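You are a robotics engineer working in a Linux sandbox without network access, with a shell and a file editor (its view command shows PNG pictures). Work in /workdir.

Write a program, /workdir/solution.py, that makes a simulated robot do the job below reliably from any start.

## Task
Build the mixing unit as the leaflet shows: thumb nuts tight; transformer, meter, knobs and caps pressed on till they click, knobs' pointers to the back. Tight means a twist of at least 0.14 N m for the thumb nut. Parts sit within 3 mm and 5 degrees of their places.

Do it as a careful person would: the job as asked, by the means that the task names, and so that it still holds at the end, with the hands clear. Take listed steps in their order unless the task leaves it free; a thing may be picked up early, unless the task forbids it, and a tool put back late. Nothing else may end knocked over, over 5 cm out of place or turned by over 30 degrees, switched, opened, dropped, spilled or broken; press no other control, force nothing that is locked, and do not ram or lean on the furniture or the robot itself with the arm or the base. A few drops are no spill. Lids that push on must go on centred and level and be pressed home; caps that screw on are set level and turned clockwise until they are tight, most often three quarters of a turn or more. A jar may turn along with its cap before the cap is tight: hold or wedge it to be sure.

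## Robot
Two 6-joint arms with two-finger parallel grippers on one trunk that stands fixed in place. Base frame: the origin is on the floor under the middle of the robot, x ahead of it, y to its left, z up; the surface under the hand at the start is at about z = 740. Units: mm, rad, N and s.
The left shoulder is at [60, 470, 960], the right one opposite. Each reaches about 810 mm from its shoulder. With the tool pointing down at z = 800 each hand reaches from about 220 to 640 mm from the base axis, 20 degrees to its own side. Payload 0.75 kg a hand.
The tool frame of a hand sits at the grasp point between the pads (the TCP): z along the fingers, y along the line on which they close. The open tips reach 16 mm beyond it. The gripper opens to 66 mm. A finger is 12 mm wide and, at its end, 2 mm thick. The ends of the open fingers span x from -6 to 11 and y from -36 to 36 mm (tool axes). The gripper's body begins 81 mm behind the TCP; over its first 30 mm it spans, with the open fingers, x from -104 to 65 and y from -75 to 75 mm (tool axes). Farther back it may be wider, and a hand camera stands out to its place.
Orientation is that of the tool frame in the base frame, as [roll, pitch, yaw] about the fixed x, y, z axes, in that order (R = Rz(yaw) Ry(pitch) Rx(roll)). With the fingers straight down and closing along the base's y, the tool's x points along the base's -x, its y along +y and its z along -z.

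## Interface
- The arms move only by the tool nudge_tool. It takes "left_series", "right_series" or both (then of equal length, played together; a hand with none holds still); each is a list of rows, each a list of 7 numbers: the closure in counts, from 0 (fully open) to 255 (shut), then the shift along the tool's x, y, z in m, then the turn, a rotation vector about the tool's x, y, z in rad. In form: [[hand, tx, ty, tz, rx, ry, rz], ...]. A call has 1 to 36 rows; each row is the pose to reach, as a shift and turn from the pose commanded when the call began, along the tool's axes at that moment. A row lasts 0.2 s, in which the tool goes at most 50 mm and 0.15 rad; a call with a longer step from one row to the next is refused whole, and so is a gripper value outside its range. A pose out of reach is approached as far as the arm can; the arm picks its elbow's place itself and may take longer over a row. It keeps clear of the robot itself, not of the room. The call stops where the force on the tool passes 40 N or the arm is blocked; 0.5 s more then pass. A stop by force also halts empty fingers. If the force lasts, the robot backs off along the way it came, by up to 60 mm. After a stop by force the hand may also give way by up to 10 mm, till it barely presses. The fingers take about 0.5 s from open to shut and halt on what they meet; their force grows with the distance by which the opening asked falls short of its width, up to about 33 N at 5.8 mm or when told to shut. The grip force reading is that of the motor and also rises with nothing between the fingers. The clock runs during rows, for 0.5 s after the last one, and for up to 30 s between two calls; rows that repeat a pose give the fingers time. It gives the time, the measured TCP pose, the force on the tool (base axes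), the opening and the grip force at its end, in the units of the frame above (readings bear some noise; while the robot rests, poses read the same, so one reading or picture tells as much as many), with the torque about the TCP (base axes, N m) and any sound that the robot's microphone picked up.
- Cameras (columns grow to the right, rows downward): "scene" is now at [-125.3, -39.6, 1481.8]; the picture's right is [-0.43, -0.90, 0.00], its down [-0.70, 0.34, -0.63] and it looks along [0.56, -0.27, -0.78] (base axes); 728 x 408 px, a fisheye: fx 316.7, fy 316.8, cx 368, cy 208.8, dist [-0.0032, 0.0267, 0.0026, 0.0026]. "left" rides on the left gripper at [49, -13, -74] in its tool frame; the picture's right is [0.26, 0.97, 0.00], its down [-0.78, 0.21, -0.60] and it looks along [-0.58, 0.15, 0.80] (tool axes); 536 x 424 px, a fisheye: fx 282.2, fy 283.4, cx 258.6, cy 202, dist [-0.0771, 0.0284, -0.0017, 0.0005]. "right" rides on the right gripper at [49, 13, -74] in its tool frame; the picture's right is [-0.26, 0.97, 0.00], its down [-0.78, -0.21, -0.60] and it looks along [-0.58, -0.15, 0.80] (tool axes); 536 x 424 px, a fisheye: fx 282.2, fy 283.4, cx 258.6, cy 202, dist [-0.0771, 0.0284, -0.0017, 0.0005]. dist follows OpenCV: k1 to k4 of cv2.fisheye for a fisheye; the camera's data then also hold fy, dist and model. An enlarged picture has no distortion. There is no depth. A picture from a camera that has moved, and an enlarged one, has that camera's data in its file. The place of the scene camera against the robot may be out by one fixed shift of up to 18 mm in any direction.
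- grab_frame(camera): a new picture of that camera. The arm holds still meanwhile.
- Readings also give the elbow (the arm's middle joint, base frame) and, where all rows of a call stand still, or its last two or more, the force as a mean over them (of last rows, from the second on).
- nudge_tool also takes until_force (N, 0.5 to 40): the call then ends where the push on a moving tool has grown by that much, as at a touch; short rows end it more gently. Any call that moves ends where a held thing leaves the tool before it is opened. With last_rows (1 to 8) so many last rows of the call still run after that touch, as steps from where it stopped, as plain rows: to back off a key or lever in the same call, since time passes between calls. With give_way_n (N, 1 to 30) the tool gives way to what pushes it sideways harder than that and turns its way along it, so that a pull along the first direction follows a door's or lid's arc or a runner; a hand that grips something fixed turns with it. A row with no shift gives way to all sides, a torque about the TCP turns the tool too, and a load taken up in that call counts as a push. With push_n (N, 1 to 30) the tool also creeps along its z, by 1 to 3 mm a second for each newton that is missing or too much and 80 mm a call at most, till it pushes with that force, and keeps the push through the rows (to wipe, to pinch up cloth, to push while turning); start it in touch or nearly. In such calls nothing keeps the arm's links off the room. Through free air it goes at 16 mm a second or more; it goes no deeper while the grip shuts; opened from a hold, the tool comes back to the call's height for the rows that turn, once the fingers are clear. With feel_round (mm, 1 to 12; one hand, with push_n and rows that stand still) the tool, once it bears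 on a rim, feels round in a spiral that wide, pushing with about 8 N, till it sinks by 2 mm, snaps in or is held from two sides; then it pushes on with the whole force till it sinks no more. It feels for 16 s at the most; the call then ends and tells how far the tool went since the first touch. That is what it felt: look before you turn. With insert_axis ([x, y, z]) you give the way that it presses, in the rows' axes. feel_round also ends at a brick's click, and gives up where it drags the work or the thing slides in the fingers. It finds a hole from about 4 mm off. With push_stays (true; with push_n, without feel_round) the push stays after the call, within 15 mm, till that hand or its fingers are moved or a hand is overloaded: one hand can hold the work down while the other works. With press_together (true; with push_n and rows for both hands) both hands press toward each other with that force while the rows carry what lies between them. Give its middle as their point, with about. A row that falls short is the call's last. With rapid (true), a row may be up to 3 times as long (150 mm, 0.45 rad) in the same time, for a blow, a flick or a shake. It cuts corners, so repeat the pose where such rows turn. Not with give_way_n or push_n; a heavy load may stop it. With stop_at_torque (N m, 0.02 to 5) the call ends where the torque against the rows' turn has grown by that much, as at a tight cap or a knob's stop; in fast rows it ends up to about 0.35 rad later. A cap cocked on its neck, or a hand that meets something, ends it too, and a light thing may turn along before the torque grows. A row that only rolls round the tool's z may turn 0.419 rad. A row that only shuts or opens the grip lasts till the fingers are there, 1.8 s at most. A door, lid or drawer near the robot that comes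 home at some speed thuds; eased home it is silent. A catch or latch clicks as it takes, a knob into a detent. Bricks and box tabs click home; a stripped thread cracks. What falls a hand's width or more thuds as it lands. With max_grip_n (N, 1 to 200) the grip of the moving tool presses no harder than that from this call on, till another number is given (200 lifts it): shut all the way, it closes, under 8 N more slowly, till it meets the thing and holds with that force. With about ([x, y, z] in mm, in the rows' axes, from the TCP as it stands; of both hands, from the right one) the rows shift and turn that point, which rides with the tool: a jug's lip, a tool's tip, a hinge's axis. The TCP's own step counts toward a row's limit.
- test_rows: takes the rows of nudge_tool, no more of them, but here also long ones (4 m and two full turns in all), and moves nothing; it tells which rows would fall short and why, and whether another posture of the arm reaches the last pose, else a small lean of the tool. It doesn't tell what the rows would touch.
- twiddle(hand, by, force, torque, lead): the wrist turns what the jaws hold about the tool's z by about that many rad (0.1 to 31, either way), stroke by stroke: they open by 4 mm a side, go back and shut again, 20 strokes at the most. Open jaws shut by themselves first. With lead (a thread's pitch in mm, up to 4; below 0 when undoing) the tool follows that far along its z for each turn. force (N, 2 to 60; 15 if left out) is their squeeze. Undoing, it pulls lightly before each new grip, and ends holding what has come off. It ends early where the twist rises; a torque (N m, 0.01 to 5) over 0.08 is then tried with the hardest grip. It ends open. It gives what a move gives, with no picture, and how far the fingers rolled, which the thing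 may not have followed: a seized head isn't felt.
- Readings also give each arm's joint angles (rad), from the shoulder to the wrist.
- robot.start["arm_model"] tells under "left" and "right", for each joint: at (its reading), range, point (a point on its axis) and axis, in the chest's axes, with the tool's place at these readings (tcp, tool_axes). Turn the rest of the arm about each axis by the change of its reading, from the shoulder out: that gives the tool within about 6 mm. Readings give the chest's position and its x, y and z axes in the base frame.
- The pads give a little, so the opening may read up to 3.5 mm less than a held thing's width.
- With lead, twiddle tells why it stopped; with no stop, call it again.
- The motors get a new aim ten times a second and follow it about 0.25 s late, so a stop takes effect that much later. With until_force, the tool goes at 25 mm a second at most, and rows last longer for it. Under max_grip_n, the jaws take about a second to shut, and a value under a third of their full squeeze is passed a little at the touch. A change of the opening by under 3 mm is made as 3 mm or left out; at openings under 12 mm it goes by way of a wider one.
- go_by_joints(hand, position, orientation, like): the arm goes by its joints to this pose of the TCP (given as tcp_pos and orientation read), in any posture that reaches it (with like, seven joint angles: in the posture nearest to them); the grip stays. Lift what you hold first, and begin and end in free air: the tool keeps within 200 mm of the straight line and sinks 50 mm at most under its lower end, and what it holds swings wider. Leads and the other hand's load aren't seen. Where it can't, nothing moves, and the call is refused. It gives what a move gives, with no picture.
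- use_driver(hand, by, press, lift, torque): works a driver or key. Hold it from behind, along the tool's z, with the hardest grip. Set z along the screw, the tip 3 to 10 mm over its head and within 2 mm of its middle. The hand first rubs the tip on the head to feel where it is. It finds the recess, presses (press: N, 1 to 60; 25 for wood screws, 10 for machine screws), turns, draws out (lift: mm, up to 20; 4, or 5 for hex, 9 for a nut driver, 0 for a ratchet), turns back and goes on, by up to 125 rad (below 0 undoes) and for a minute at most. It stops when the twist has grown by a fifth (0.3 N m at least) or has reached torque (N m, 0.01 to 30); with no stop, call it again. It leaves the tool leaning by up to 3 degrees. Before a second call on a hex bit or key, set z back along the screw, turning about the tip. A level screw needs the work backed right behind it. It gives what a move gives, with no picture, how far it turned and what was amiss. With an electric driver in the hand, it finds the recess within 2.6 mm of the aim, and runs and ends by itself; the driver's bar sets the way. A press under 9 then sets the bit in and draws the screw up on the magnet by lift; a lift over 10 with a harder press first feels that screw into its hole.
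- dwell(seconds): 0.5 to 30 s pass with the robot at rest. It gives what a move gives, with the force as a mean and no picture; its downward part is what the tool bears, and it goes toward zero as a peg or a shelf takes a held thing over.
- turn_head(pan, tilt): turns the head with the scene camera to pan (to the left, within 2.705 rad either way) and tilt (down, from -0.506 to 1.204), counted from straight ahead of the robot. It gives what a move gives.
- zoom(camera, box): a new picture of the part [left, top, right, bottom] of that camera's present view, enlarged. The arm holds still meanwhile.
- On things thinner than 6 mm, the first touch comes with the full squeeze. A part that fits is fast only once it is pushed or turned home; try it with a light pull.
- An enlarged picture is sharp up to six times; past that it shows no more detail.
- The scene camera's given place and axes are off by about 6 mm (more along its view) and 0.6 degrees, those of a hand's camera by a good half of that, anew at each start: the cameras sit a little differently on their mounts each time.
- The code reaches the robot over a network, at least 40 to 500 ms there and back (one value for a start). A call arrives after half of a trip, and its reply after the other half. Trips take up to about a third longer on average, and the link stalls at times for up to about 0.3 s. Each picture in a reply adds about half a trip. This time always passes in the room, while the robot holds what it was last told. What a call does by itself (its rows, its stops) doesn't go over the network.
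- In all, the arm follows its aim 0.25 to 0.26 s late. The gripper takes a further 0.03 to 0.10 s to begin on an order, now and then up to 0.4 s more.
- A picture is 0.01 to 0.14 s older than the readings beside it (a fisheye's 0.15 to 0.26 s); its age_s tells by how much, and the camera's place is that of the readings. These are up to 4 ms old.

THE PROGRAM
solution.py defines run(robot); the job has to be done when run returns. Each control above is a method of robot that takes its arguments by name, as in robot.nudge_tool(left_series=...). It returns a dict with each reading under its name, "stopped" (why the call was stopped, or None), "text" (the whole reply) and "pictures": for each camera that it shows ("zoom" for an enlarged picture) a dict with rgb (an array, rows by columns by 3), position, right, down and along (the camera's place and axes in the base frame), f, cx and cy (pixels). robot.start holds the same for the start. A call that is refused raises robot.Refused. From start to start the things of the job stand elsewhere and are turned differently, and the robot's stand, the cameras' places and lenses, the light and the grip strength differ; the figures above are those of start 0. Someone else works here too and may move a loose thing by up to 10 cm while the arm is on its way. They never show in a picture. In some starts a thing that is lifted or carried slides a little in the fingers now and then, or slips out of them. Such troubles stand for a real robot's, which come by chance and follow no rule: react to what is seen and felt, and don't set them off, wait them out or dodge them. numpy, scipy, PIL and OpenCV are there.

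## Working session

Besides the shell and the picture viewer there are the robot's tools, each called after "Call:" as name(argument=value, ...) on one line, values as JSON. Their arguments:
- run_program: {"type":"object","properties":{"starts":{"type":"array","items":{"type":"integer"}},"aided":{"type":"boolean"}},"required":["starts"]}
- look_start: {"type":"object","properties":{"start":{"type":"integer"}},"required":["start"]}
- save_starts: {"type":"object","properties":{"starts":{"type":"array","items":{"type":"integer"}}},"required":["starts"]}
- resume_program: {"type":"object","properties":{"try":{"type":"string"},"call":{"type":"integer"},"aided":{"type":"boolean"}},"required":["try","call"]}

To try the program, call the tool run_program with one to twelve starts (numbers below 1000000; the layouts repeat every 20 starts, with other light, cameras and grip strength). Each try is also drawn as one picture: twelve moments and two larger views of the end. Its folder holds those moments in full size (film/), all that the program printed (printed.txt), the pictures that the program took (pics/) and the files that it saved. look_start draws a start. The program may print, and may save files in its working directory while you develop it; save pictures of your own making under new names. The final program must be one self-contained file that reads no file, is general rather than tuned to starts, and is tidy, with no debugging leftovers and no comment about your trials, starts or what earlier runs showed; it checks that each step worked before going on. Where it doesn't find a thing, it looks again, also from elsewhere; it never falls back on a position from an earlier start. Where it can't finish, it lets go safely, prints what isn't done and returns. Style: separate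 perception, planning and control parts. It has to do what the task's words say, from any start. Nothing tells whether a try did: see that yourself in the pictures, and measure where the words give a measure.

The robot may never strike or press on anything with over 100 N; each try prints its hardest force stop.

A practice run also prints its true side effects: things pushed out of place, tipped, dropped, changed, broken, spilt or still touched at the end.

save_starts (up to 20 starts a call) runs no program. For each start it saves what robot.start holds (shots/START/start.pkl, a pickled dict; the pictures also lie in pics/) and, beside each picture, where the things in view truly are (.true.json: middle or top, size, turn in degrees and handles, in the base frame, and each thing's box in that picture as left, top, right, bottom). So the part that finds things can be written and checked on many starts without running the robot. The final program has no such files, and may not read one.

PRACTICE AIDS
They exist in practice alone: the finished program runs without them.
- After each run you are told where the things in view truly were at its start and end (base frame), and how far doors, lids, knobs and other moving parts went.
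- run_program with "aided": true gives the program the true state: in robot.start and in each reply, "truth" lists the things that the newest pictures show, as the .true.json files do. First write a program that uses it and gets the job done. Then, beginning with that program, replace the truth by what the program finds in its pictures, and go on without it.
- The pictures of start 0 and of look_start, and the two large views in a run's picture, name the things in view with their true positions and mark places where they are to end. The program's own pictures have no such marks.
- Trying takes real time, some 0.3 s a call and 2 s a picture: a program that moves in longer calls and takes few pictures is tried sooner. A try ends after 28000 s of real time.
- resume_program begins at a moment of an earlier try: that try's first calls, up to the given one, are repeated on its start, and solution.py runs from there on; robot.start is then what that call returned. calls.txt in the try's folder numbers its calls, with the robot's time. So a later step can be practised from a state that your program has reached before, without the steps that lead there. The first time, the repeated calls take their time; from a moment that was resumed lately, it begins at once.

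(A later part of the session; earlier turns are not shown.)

```bash
cd /workdir; cat src/n_hand.py
```

```text
# =====================================================================================
# Control: what a hand does with its arm and its camera
# =====================================================================================

SEARCH = [(0, 0), (0, 0), (0.9, 0), (-0.9, 0), (0, 0.9), (0, -0.9), (0, 0), (1.1, 1.1), (-1.1, -1.1), (1.1, -1.1),
          (-1.1, 1.1)]
CARRY_HEIGHTS = (112.0, 100.0, 88.0, 76.0)
PRESSES = (8, 15, 22, 29, 35)
HARDEST_SHOVE = 22.0
ENTERED = 1.2
BEARING_TORQUE, TIGHT = 0.13, 0.21


class Hand:
    def __init__(self, bench, name):
        self.bench, self.name = bench, name
        self.arm = Arm(bench.robot, name)
        self.camera = HandCamera(bench.robot, self.arm)
        self.parked = False
        self.held = self.hold = self.grip = None

    # ----- free air -----

    def park_pose(self):
        return drawn_in(self.arm, (-60 if self.name == "left" else -100) * DEG, 185, 1000)

    def draw_back(self):
        """Clears the head's view before anything is known: first straight back from the walls, then in."""
        self.arm.send([shifted(self.arm.aim, (-120, 15 * self.arm.linkage.sense, 0))])
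        self.arm.swing([self.arm.linkage.inverse(self.park_pose())])
        self.parked = True

    def park(self):
        if not self.parked:
            self._go(self.park_pose())
            self.parked = True

    def travel(self, goal):
        """Goes through free air to a pose, with the other arm out of the way."""
        for other in self.bench.hands:
            if other is not self:
                other.park()
        self.parked = False
        self._go(goal)

    def _go(self, goal):
        load = [apply(self.hold, self.held.shape.rows[::8, :3])] if self.held else []
        stops = route(self.arm, goal, self.bench.obstacles(), load)
        if stops is None:
            raise Trouble("there is no free way for the arm")
        if not self.arm.swing([self.arm.calibration.joints_for(T) for T in stops]):
            raise Trouble("the arm was stopped on its way")

    def glide(self, T):
        if not self.arm.glide(T):
            raise Trouble("the hand was stopped on its way")

    def rise(self):
        self.glide(clear_above(self.arm.tool, self.arm.opening, self.bench.obstacles()))

    def calibrate(self):
        """Learns where the camera sits, and where the hand truly is, from looks at the large things."""
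        arm, camera = self.arm, self.camera
        arm.calibration, camera.mount = Calibration(arm.linkage), camera.given_mount
        views = calibration_views(arm, camera.mount, self.bench.fixtures, self.bench.obstacles(), 10)
        self.travel(views[0][1])
        fingers = []
        for opening in (46, 30, 14):
            arm.open_to(opening)
            fingers.append(camera.finger_view())
        score = camera.find_mount(fingers)
        log('mount', score, difference(camera.mount, camera.given_mount) * SC)
        if score < 0.6:
            raise Trouble(f"the {self.name} camera does not make out its fingers")
        arm.open_to(0)
        shots = []
        for fixture, T in views:
            self.travel(T)
            shots.append((fixture, fixture.T, camera.wide().in_frame(arm.tool), arm.joints))
        self.bench.look_from_head()
        if any(gap(fixture.T, T)[0] > 3 for fixture, T, *_ in shots):
            raise Trouble("something was moved during the calibration")
        for reach, rolls in ((45, (-0.05, 0, 0.05)), (20, (0,)), (8, (0,))):
            sightings = []
            for fixture, T, picture, q in shots:
                view = picture.in_frame(inv(arm.calibration.true_pose(q)))
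                fit = locate(fixture.shape, T, [view], [8, 8, 8, 0.05, 0.05, 0.05], reach, rolls, view.camera[:3, 3])
                if fit.score > 0.6:
                    sightings.append((q, T @ inv(fit.T) @ view.camera))
            misfits = arm.calibration.learn(sightings, camera.mount) if sightings else np.zeros(0)
            log('misfits', misfits, 'hand', arm.calibration.errors[18:] * SC)
        if (misfits < 3.5).sum() < max(5, 0.7 * len(shots)):
            raise Trouble(f"the {self.name} camera does not see things where the head saw them")

    # ----- looks -----

    def sight(self, fixture, wide=None):
        """The pose of the case, the board or the panel as the hand sees it from where it is."""
        wide = wide or self.camera.wide()
        fits, sigma = [], ASKEW if fixture.askew else [6, 6, 2, 0.012, 0.012, 0.04]
        for reach, rolls in ((12, (0,)), (50, (0, 0.06, -0.06, 0.13, -0.13))):
            if not fits or fits[0].score < fixture.sure:
                fits.append(locate(fixture.shape, fixture.T, [wide], sigma, reach, rolls))
        fit = max(fits, key=lambda fit: fit.score)
        log('    sight', fixture.name, [round(f.score, 2) for f in fits], fit.count, difference(fit.T, fixture.T) * SC)
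        snap(wide, [(fixture.shape, fit.T)], 'sight')
        if fit.score < max(fixture.sure - 0.09, 0.6) or fit.count < 60:
            raise Trouble(f"the {fixture.name} is not where it was")
        fixture.T = fit.T if fixture.askew else laid_flat(fit.T)
        return fit.T

    def close_up(self, point, width):
        return self.camera.enlarged(self.camera.wide(), point, width)

    def follow_up(self, thing):
        """Where a thing lies just now, as seen from over it."""
        if isinstance(thing, Fixture):
            return self.sight(thing)
        picture = self.close_up(thing.centre, 70)
        fit = track(thing.kind, thing.T, picture, [4, 4, 0.8, 0.02, 0.02, 0.2], 7)
        log('    track', round(fit.score, 2), difference(fit.T, thing.T) * SC)
        snap(picture, [(thing.shape, fit.T)], 'track')
        if fit.score < 0.55:
            raise Trouble(f"the {thing.name} is not where it was")
        thing.T = nearest_turn(thing.period, fit.T, thing.T)
        return thing.T

    def check_hold(self, also=None):
        """Measures how the held thing lies in the hand; gives a wide picture and a close one that also shows a point."""
        if self.arm.opening < self.grip.width - 4.5:
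            raise Trouble(f"the {self.held.name} has slipped out of the fingers")
        wide, tool = self.camera.wide(), self.arm.tool
        if isinstance(self.held, Fixture):
            close = wide
            picture = wide.in_frame(tool)
            fit = fit_held(self.held, self.hold, picture)
        else:
            middle = apply(tool @ self.hold, self.held.kind.middle)
            close = self.camera.enlarged(wide, *((middle, 62) if also is None else (0.6 * middle + 0.4 * also, 85)))
            picture = close.in_frame(tool)
            fit = fit_gripped(self.held, self.hold, picture)
        log('    hold', round(fit.score, 2), difference(fit.T @ inv(self.hold) @ pose(p=PAD), pose(p=PAD)) * SC, self.arm.opening)
        snap(picture, [(self.held.shape, fit.T)], 'hold')
        if fit.score < (self.held.sure - 0.15 if close is wide else 0.45):
            raise Trouble(f"the {self.held.name} is not in the hand as it should be")
        self.hold = fit.T
        for picture in (wide, close):
            picture.blockers = picture.blockers + [(self.held.shape, tool @ self.hold, 1.5)]
        return wide, close

    # ----- taking and leaving -----

    def grasp(self, thing, grip):
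        """Comes down on a thing and shuts the fingers on it; gives the pose that the tool was meant to have for that."""
        arm = self.arm
        thing.inspected = False
        planned, T = thing.T, thing.T @ grip.coming
        for _ in range(3):
            self.travel(clear_above(T, grip.opening, self.bench.obstacles()))
            arm.open_to(grip.opening)
            seen, before = self.follow_up(thing), T
            T = turned(planned @ grip.coming, rz(rotvec(seen @ inv(planned))[2]), apply(planned @ grip.coming, PAD))
            T = shifted(T, apply(seen @ grip.coming, PAD) - apply(T, PAD))
            if gap(seen, planned)[1] > 0.3 or arm_room(arm, T, self.bench.obstacles()) < 7 or joint_room(arm, T) < -1:
                raise Trouble(f"the {thing.name} does not lie as it seemed to")
            if gap(T, before)[0] < 10:
                break
        self.glide(shifted(T, way_up(T) * 14))
        self.glide(shifted(T, way_up(T) * 1.0))
        arm.settle(T, within=1.3, tries=2)
        log('    at grip', difference(arm.tool @ pose(p=PAD), T @ pose(p=PAD)) * SC)
        miss = norm(apply(arm.tool, PAD) - apply(T, PAD))
        if grip.sink:
            arm.dip(arm.tool[2, 3] - T[2, 3] + grip.sink)
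        if miss > 4.5 or not -4 < arm.shut() - grip.width < 2.5:
            log('    shut', arm.opening, grip.width)
            arm.failed_grips.append(T)
            arm.open_to(grip.opening)
            self.rise()
            raise Trouble(f"the fingers did not close on the {thing.name} as they should")
        self.held, self.grip = thing, grip
        self.hold = as_held(grip, inv(arm.tool) @ seen)
        return T

    def take(self, thing, grip):
        T = self.grasp(thing, grip)
        if isinstance(thing, Fixture):
            self.arm.load = (self.hold[:3, 3], -thing.weight * EZ)
            thing.T = thing.home = thing.home if thing.askew else thing.T
            thing.askew = False
        self.glide(shifted(T, EZ * HOVER))
        self.check_hold()

    def let_go(self):
        """Opens the fingers and rises from what they held."""
        arm = self.arm
        self.held.T = arm.tool @ self.hold
        self.held, arm.load = None, NO_LOAD
        arm.open_to(arm.opening + FINGER_GAP)
        self.rise()

    def put_down(self, goal):
        T = goal @ inv(self.hold)
        (self.glide if isinstance(self.held, Fixture) else self.travel)(shifted(T, EZ * HOVER))
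        self.glide(shifted(T, EZ * 5))
        self.arm.dip(self.arm.tool[2, 3] - T[2, 3] + 1.5)
        log('    put', difference(self.arm.tool @ self.hold, goal) * SC)
        self.let_go()

    def back_off(self):
        """Rises clear of the work; with the board or the panel it returns to over where that lay."""
        arm = self.arm
        if self.held and arm.opening < self.grip.width - 4.5:
            if self.held in self.bench.parts:
                self.bench.parts.remove(self.held)
                self.bench.lost_at = arm.tool[:3, 3] * (1, 1, 0) + EZ * MAT_TOP
            self.held, arm.load = None, NO_LOAD
        if isinstance(self.held, Fixture):
            try:
                self.carry_to(self.held.T)
            except Trouble:
                self.put_back_blindly()
        elif not self.parked and arm.tool[2, 3] < MAT_TOP + 125:
            self.glide(shifted(arm.tool, EZ * (MAT_TOP + 125 - arm.tool[2, 3])))

    def put_back_blindly(self):
        """Takes the board or the panel back to where it lay, however it hangs in the hand."""
        self.hold = shifted(inv(self.grip.G), -self.grip.sink / 2 * EZ)
        high = shifted(self.held.T @ inv(self.hold), EZ * 125)
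        self.glide(shifted(self.arm.tool, EZ * (high[2, 3] - self.arm.tool[2, 3])))
        self.glide(high)
        self.put_down(self.held.T)

    def carry_to(self, goal):
        """Levels the board or the panel, and carries it over all that stands on the mat to over a pose."""
        def over(T):
            poses = [laid_flat(T, MAT_TOP + height) @ inv(self.hold) for height in CARRY_HEIGHTS]
            return next((P for P in poses if joint_room(self.arm, P) > 0), poses[-1])

        for _ in range(4):
            hold = self.hold
            self.glide(over(self.arm.tool @ hold))
            self.check_hold()
            if gap(hold, self.hold)[1] < 0.03:
                break
        self.glide(over(goal))

    def put_aside(self):
        bench, thing = self.bench, self.held
        if isinstance(thing, Fixture):
            places = (shifted(thing.T, d) for d in sorted(grid(*[np.arange(-60, 61, 15)] * 2, [0]), key=norm))
            goal = next((T for T in places if distance_to(bench.things(), footprint(thing, T)) > 6), thing.T)
            self.carry_to(goal)
        else:
            spots = free_spots(bench.right.arm, bench.mat, bench.things(), thing.centre)
            poses, costs = resting_goals(thing.kind, spots)(self.grip)
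            costs = costs + awkwardness(self.arm, poses @ inv(self.hold))
            goal = next((poses[i] for i in np.argsort(costs) if can_reach_in(
                self.arm, poses[i] @ inv(self.hold), self.grip.width + FINGER_GAP, bench.obstacles())), thing.T)
        self.put_down(goal)

    # ----- fitting -----

    def height_over(self, seat):
        return (self.arm.tool @ self.hold)[2, 3] - seat[2, 3]

    def dip_into(self, seat, entry, depth, lever, clearance=4.5):
        """Sets the held thing right over a seat, which it meets entry mm higher up, and lowers it by depth from there.

        A first dip through free air shows how much of a dip the shoulder's friction withholds.
        """
        arm = self.arm
        ready = arm.before_dip(shifted(seat @ inv(self.hold), EZ * entry), clearance)
        if gap(ready, arm.tool)[0] > 4:
            self.glide(ready)
        arm.settle(ready, self.hold[:3, 3], lever, within=0.35 + lever / 1000, for_dip=True)
        arm.dip(self.height_over(seat) - entry - 1.2)
        withheld = np.clip(self.height_over(seat) - entry - 1.2, 0, 3)
        log('      withheld', round(self.height_over(seat) - entry - 1.2, 2), difference(arm.tool @ self.hold, seat)[:2])
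        arm.dip(self.height_over(seat) - entry + depth + withheld)

    def enter_fixture(self, place, entry, clearance, aside):
        """Lowers the board or the panel into its place in the case, which shows best when it is so far aside."""
        arm, case, first_hold = self.arm, self.bench.case, self.hold
        for offset in SEARCH:
            self.glide(shifted(case.T @ place @ inv(self.hold), aside + EZ * entry))
            seat = self.sight(case, self.check_hold()[0]) @ place
            self.dip_into(shifted(seat, (*offset, 0)), entry, 4.5, 110.0, clearance)
            self.check_hold()
            log('   dip', offset, difference(arm.tool @ self.hold, seat) * SC, arm.reading('contact_force'))
            if self.height_over(seat) < entry - 2.3:
                arm.work_down((seat - arm.tool @ self.hold)[:3, 3] * (0.5, 0.5, 1) - EZ, (2, 4))
                self.check_hold()
                log('   sunk', difference(arm.tool @ self.hold, seat) * SC, arm.reading('contact_force'))
                if apply(arm.tool @ self.hold, self.held.corners)[:, 2].max() - seat[2, 3] < 0.6 * entry:
                    return
            self.glide(shifted(arm.tool, EZ * 28))
            self.check_hold()
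            if gap(self.hold, first_hold)[1] > 0.13:
                raise Trouble(f"the {self.held.name} has turned in the fingers")
        raise Trouble(f"the {self.held.name} does not go in")

    def enter_part(self, seat, place):
        """Sets the held part on its seat, in the turn that the place has, and pushes it home."""
        arm, case = self.arm, self.bench.case
        shape = seat.shape_on(case.shape)
        caught = seat.entry - ENTERED - 1 if seat.kind is NUT else 0.62 * seat.entry

        def beside():
            T = case.T @ place @ inv(self.hold)
            return shifted(T, EZ * (seat.entry + 12) - unit(T[:3, 0] * (1, 1, 0)) * (seat.kind.size.max() / 2 + 12))

        def aim():
            self.glide(beside())
            point = apply(case.T @ place, EZ * seat.entry)
            wide, close = self.check_hold(point)
            T = self.sight(case, wide)
            fit = fit_seat(shape, T, close, point)
            log('    seat', round(fit.score, 2), fit.count, difference(fit.T, T)[:3], fit.sigma[:3])
            snap(close, [(shape, fit.T)], 'seat')
            return (fit.T if fit.score > 0.45 else T) @ place

        self.travel(shifted(beside(), EZ * 25))
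        for offset in SEARCH:
            if offset == (0, 0):
                T = aim()
            clicks = arm.clicks
            self.dip_into(shifted(T, (*offset, 0)), seat.entry, 3.5, 12.0)
            log('   dip', offset, 'sunk', round(seat.entry - self.height_over(T), 2), difference(arm.tool @ self.hold, T) * SC, arm.reading('contact_force'))
            if self.height_over(T) > seat.entry - ENTERED:
                arm.work_down(-EZ * 2.5, (1.4, 1.4))
                log('   circled', round(seat.entry - self.height_over(T), 2), difference(arm.tool @ self.hold, T) * SC, arm.reading('contact_force'))
            if self.height_over(T) < seat.entry - ENTERED:
                arm.sink(self.height_over(T) - 3 * (seat.kind is NUT))
                log('   sunk', difference(arm.tool @ self.hold, T) * SC)
                if self.height_over(T) < caught and seat.kind is not NUT:
                    if seat.kind in (KNOB, MASTER) and arm.clicks == clicks:
                        self.turn_pointer(T)
                    if arm.clicks > clicks or self.press(self.height_over(T)):
                        return
                self.check_hold()
                if self.height_over(T) < caught:
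                    return
            arm.dip(self.height_over(T) - seat.entry - 3.5)
        raise Trouble(f"the {self.held.name} does not go in")

    def turn_pointer(self, seat):
        """Turns the held knob on its shaft till it points as its seat does."""
        for _ in range(3):
            self.check_hold()
            knob = self.arm.tool @ self.hold
            off = rotvec(knob @ inv(seat))[2]
            log('   pointer', round(off / DEG, 1))
            if abs(off) < 2 * DEG:
                break
            self.arm.spin(self.arm.tool, knob[:3, 3], off)

    def press(self, depth):
        """Presses so far down, harder each time; gives whether something clicked."""
        T, clicks = shifted(self.arm.tool, -EZ * depth), self.arm.clicks
        for force in PRESSES:
            free = self.arm.press(T, force)
            log('   press', force, difference(self.arm.tool, T) * SC, self.arm.reading('contact_force'), self.arm.clicks - clicks)
            if self.arm.clicks > clicks or not free:
                break
        return self.arm.clicks > clicks

    def come_down(self, point, opening, leans):
        """Brings the fingertips to a point on the unit, with as little turning as there is room for."""
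        arm, around = self.arm, self.bench.obstacles(*self.bench.parts)
        poses = np.array([Grip(point, yaw, lean, 0.0).G for yaw in np.arange(0, 360, 15) * DEG for lean in leans])
        costs = awkwardness(arm, poses) + [0.3 * gap(T, arm.tool)[1] for T in poses]
        T = next((T for T in poses[np.argsort(costs)] if can_reach_in(arm, T, opening, around)), None)
        if T is None:
            raise Trouble("the hand can't reach down there")
        self.travel(shifted(T, EZ * HOVER))
        arm.open_to(opening)
        self.glide(shifted(T, EZ * 14))
        self.glide(T)

    def press_top(self, part, depth):
        """Presses with the shut fingers on a part that stands so far proud; gives whether it clicked."""
        self.come_down(apply(part.T, EZ * (part.kind.height + 3)), 0.0, UPRIGHT_LEANS)
        clicked = self.press(depth + 3)
        self.rise()
        self.arm.open_to(45)
        return clicked

    def look_at_mounted(self, part, seat):
        """The pose of a part against the seat that it has been set on, or None if it is not to be seen there."""
        case = self.bench.case
        wide = self.camera.wide()
        T = self.sight(case, wide) @ seat.place
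        close = self.camera.enlarged(wide, apply(T, part.kind.middle), 62)
        close.blockers = close.blockers + [(case.shape, T @ inv(seat.place), -0.3)]
        fits = [track(part.kind, T @ pose(p=EZ * height), close, [0.7, 0.7, 3, 0.015, 0.015, 0.1], 1.5)
                for height in np.linspace(0, seat.entry, 3)]
        fit = max(fits, key=lambda fit: fit.score)
        part.T = nearest_turn(part.kind.period, fit.T, T)
        log('   mounted', part.name, [round(f.score, 2) for f in fits], difference(part.T, T) * SC, [(t['centre'], t['foot_top_z'], t['yaw'], t['tilt']) for t in RB.lasttruth if norm(np.array(t['centre']) - part.centre) < 22 and part.kind.name in t['name']])
        snap(close, [(part.shape, fit.T)], 'mounted')
        return inv(T) @ part.T if fit.score > 0.6 else None

    def screw_down(self, nut, free):
        """Runs a nut down its stud in strokes and tightens it. It is known to turn freely for so many rad."""
        arm, case, home = self.arm, self.bench.case, nut.centre
        wide_open = NUT.size[0] + 10

        def round_nut():
            return Grip(nut.centre - EZ * 3.5, heading(-arm.tool[:, 0]), 0.0, 0.0).G

        self.come_down(nut.centre - EZ * 3.5, wide_open, [0.0])
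        for _ in range(14):
            arm.spin(round_nut(), nut.centre, free_turn(arm, round_nut(), nut.centre, -1, self.bench.obstacles()))
            fit = track(NUT, nut.T, self.close_up(nut.centre, 70), [3, 3, 1, 0.005, 0.005, 0.1], 6)
            if fit.score < 0.55:
                raise Trouble("the thumb nut is no longer between the fingers")
            case.T, nut.T = shifted(case.T, (fit.T - nut.T)[:3, 3] * (1, 1, 0)), fit.T
            arm.settle(round_nut(), within=0.7, tries=6)
            if abs(arm.shut() - NUT.size[0]) > 4:
                raise Trouble("the fingers did not close on the thumb nut")
            room = free_turn(arm, arm.tool, nut.centre, 1, self.bench.obstacles())
            quick = min(room, free)
            if quick:
                back = np.clip(home - nut.centre, (-3, -3, 0), (3, 3, 0)) * (1, 1, 0) * quick / room
                arm.spin(arm.tool, nut.centre, quick, back - EZ * quick * NUT_LEAD, 0.13)
                free -= quick
            log('   stroke', round(fit.score, 2), nut.centre - home, round(quick, 1), arm.reading('torque'), arm.opening)
            tight = self.tighten(nut.centre, room - quick)
            if arm.opening < NUT.size[0] - 6:
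                raise Trouble("the fingers have slipped off the thumb nut")
            arm.open_to(wide_open)
            if tight:
                return self.rise()
        raise Trouble("the thumb nut does not get tight")

    def tighten(self, centre, room):
        """Twists on step by step, for so many rad at most; gives whether the nut has withstood the full twist three times.

        The fingers pass on that much only just after the nut's flats, so the steps are small once something resists.
        """
        arm, start, angle, torques = self.arm, self.arm.tool, 0.0, [0.0]
        while angle < room and arm.opening > NUT.size[0] - 6:
            angle += 0.05 if max(torques[-12:]) > BEARING_TORQUE else 0.17
            torques.append(arm.twist(shifted(turned(start, rz(-angle), centre), -EZ * angle * NUT_LEAD)))
            if sum(torque >= TIGHT for torque in torques[-24:]) >= 3:
                log('   tighten', round(angle, 1), torques, arm.opening)
                return True
        log('   not tight', round(angle, 1), torques, arm.opening) if angle else None
        return False

    def shove(self, case, goal, way, P):
        """Slides the case one way to a pose, with the open fingers brought against a wall from the pose P in its frame.

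        The push grows as the hand falls behind its line. That lies a little high, for a downward push jams the rubber feet.
        """
        arm = self.arm
        self.travel(case.T @ shifted(P, EZ * 45))
        arm.open_to(FULL_OPENING)
        self.glide(self.sight(case) @ P)
        touching = shifted(P, way * 12)
        start, end, way = case.T @ touching, goal @ touching, goal[:3, :3] @ way
        push = np.zeros(3)
        for _ in range(45):
            left = way @ (end - arm.tool)[:3, 3]
            T = shifted(blend(end, start, np.clip((left - 6) / gap(start, end)[0], 0, 1)), 2 * EZ)
            arm.load = (PAD, -push)
            if left < 3 or norm(push) > HARDEST_SHOVE or not arm.glide(T, free=False):
                break
            log('   shove', push, round(left), difference(arm.tool, T) * SC, arm.reading('contact_force'))
            push += np.clip(0.22 * (T - arm.tool)[:3, 3], -1.5, 1.5)
            push[2] = max(push[2], -1.0)
        arm.load = NO_LOAD
        case.T = laid_flat(arm.tool @ inv(touching))
        self.glide(shifted(arm.tool, -way * 12))
        self.glide(shifted(arm.tool, EZ * 45))
        self.sight(case)
```

```bash
cd /workdir; grep -v "settle\|withheld" runs/045_start222/out.txt | sed -n '/step 5\|s4.ck/,$p' | cut -c1-200 | head -5; sed -n 138,260p runs/045_start222/out.txt | grep -v "settle\|withheld" | cut -c1-190
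```

```text
[343 676s]    >> nudge_tool heard: snap
[343 676s]    press 15 [-0.38  0.48  0.38  0.05 -0.12  4.8 ] [-0.7, -0.3, -3.7] 1
[346 679s]     sight case [0.77] 965 [-0.63 -0.59  0.19  2.26 -2.    5.09]
[347 680s]    mounted transformer [0.85, 0.85, 0.84] [  0.21  -0.3    0.29 -14.19  -8.53  -0.05] [([507.0, -223.0, 774.0], [762.0, 786.0], 47.0, 0)]
[347 680s] CHECKPOINT s4 call 347
[347 680s] STEP 5 the panel
[347 680s] case needs 0 [-1. -0. -0.]
[347 680s] grip 0.2143867087568659 11.482473916745825
[351 684s]     sight panel [0.98] 560 [-0.28 -0.01  0.02  1.    1.61  1.56]
[354 686s]     at grip [-0.83  0.32 -0.37  0.59  5.45 -2.99]
[358 700s]     hold 0.92 [ -0.27  -0.11   1.98  39.82 284.31  91.03] 7.5
[359 706s]    >> nudge_tool stopped in row 6 (right hand): the held thing left the tool; the commanded pose is now the measured one
[359 706s] TROUBLE the hand was stopped on its way
[368 714s]    refound case 0.8 [ 0.36 -0.36 -0.04  0.04  0.05 -3.48]
[368 715s]    refound panel 0.96 [20.11 -6.33 -0.    0.1  -0.07 40.98]
[368 719s] parts [('yellow fader cap', [413.0, -662.0, 756.0], 0), ('blue gain knob', [402.0, -602.0, 756.0], 0), ('red gain knob', [444.0, -554.0, 756.0], 0), ('yellow gain knob', [347.0, -
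[368 719s] case needs 0 [-1. -0. -0.]
[368 719s] grip 0.21547242878125794 11.482473916745825
[372 724s]     sight panel [0.98] 571 [-0.05 -0.17  0.1   0.17  0.35  0.37]
[374 726s]     at grip [-1.09 -0.55 -0.27  2.08  0.99  4.07]
[379 740s]     hold 0.89 [ -0.69  -0.34   1.59  40.98 155.63  49.33] 7.8
[380 743s]    >> nudge_tool stopped in row 7 (right hand): the held thing left the tool; the commanded pose is now the measured one
[380 743s] TROUBLE the hand was stopped on its way
[387 751s]    refound case 0.8 [ 0.01 -0.   -0.04  0.04  0.06 -0.04]
[387 768s]    refound panel 0.96 [ 9.63 -8.45 -0.    0.09 -0.07 82.54]
[387 771s] parts [('yellow fader cap', [413.0, -662.0, 756.0], 0), ('blue gain knob', [402.0, -602.0, 756.0], 0), ('red gain knob', [444.0, -554.0, 756.0], 0), ('yellow gain knob', [347.0, -
[387 771s] case needs 0 [-1. -0. -0.]
[387 771s] grip 0.21825802453143026 11.482473916745825
[391 779s]     sight panel [0.98] 567 [ 0.28 -0.19  0.02  1.21 -0.09  0.49]
[393 780s]     at grip [-0.1   0.8   0.99 -1.38  1.58  1.2 ]
[397 786s]     hold 0.91 [ 0.03 -0.54  0.41 25.79 57.3   1.83] 8.5
[399 788s]     hold 0.9 [ 0.   -0.03  0.07  2.3   6.35  0.91] 8.5
[402 795s]     hold 0.94 [ 0.07 -0.04 -0.09 -2.87  9.5  -5.63] 8.5
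[402 795s]     sight case [0.81] 848 [-0.05 -0.85 -1.15  1.09 -2.73  4.41]
[404 797s]     hold 0.94 [-0.01  0.03  0.03 -0.13 -0.13 -0.2 ] 8.5
[404 797s]     sight case [0.8] 673 [ 0.04  0.03 -1.35 -0.73 -0.41 -1.  ]
[416 809s]     hold 0.91 [ 0.03  0.08 -0.11 -5.98 -2.45  7.09] 8.2
[416 809s]    dip (0, 0) [-0.86  0.38 11.63  1.38  7.91 -1.97] [-0.3, 0.5, -4.0]
[419 813s]     hold 0.95 [ 0.02 -0.12  0.22  7.45 11.45 -3.37] 8.5
[421 815s]     hold 0.94 [-0.    0.02 -0.03 -0.16  2.02 -1.4 ] 8.5
[421 815s]     sight case [0.81] 637 [ 0.39 -0.04 -1.08  0.37 -1.79 -0.36]
[426 821s]     hold 0.92 [  0.21   0.12  -0.08 -14.84  29.58  15.12] 8.2
[426 821s]    dip (0, 0) [-1.18  0.45 11.88 18.92 39.09 -2.04] [-0.4, 0.8, -3.7]
[428 828s]     hold 0.94 [ -0.02  -0.09   1.94  36.06 249.37  43.91] 7.8
[428 828s] TROUBLE the panel has turned in the fingers
[430 838s]     hold 0.91 [  0.03  -0.28   1.38  65.08 157.55 -18.03] 7.8
[433 845s]     hold 0.89 [-0.08  0.02  0.24 28.39 -3.32  8.71] 7.8
[439 939s]    refound case 0.38 [416.89  81.46  -0.01  -0.     0.    30.29]
[439 942s] parts [('yellow fader cap', [413.0, -662.0, 756.0], 0), ('blue gain knob', [402.0, -602.0, 756.0], 0), ('red gain knob', [444.0, -554.0, 756.0], 0), ('yellow gain knob', [347.0, -
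[440 986s]    >> nudge_tool stopped in row 6 (right hand): the held thing left the tool; the commanded pose is now the measured one
[440 986s] TROUBLE the hand was stopped on its way
[449 1078s]    refound case 0.42 [437.74  72.23  -0.    -0.    -0.    23.97]
[449 1103s]    refound panel 0.34 [ 337.04  392.59   -0.      0.     -0.   -217.29]
[450 1127s]    askew panel 0.99 [  -3.62   99.49   57.69   -7.29  -12.13 -422.21]
[450 1135s] parts [('yellow fader cap', [413.0, -662.0, 756.0], 0), ('blue gain knob', [402.0, -602.0, 756.0], 0), ('red gain knob', [444.0, -554.0, 756.0], 0), ('yellow gain knob', [347.0, 
[450 1135s] case needs 0 [-1. -0. -0.]
[450 1135s] grip 0.2557383961749946 5.672282172948948
[454 1146s]     sight panel [0.97] 552 [ 0.06  0.03  0.22 -1.98  3.65 -0.01]
[458 1150s]     at grip [ 0.9  -1.55  0.16  1.23 -2.74  0.28]
[462 1157s]     hold 0.95 [-0.68 -0.39  1.21 16.01 42.68  2.17] 8.2
[465 1160s]     hold 0.94 [-0.   -0.01  0.05  4.8   3.4  -0.05] 8.2
[467 1162s]     hold 0.96 [ 0.   -0.01  0.01  1.46  0.89  0.12] 8.2
[467 1164s]     sight case [0.05, 0.08] 922 [-14.81 -19.67   1.48  -1.53   2.48  19.38]
[467 1164s] TROUBLE the case is not where it was
[469 1166s]     hold 0.96 [ 0.01  0.01 -0.01 -0.15  0.63 -0.38] 8.2
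[476 1214s]    refound case 0.8 [   0.43   93.53   -0.04    0.04    0.05 -362.52]
[476 1221s] parts [('yellow fader cap', [413.0, -662.0, 756.0], 0), ('blue gain knob', [402.0, -602.0, 756.0], 0), ('red gain knob', [444.0, -554.0, 756.0], 0), ('yellow gain knob', [347.0, 
[478 1236s]     hold 0.89 [ 0.12  0.02  0.12 -2.25  9.88 -0.96] 8.2
[482 1240s]     put [-0.78  0.86  0.67 10.04  5.98  8.97]
[484 1243s] case needs 12 [-1. -0. -0.]
[484 1243s] grip 0.25100541013600836 11.482473916745825
[488 1246s]     sight panel [0.98] 591 [ 0.19 -0.61 -0.58 -8.81 -6.09 -4.28]
[490 1248s]     at grip [-0.77  0.11 -1.11  1.06  0.62 -1.84]
[495 1256s]     hold 0.91 [ -1.01  -0.37   0.43  39.3  252.15  61.26] 7.8
[496 1259s]    >> nudge_tool stopped in row 6 (right hand): the held thing left the tool; the commanded pose is now the measured one
[496 1259s] TROUBLE the hand was stopped on its way
[503 1266s]    refound case 0.8 [ 0.08 -0.01 -0.04  0.05  0.06 -0.5 ]
[503 1277s]    refound panel 0.9 [ 13.77  -7.68  -0.06   0.18   0.02 110.31]
[503 1280s] parts [('yellow fader cap', [413.0, -662.0, 756.0], 0), ('blue gain knob', [402.0, -602.0, 756.0], 0), ('red gain knob', [444.0, -554.0, 756.0], 0), ('yellow gain knob', [347.0, 
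[503 1280s] END 5
```

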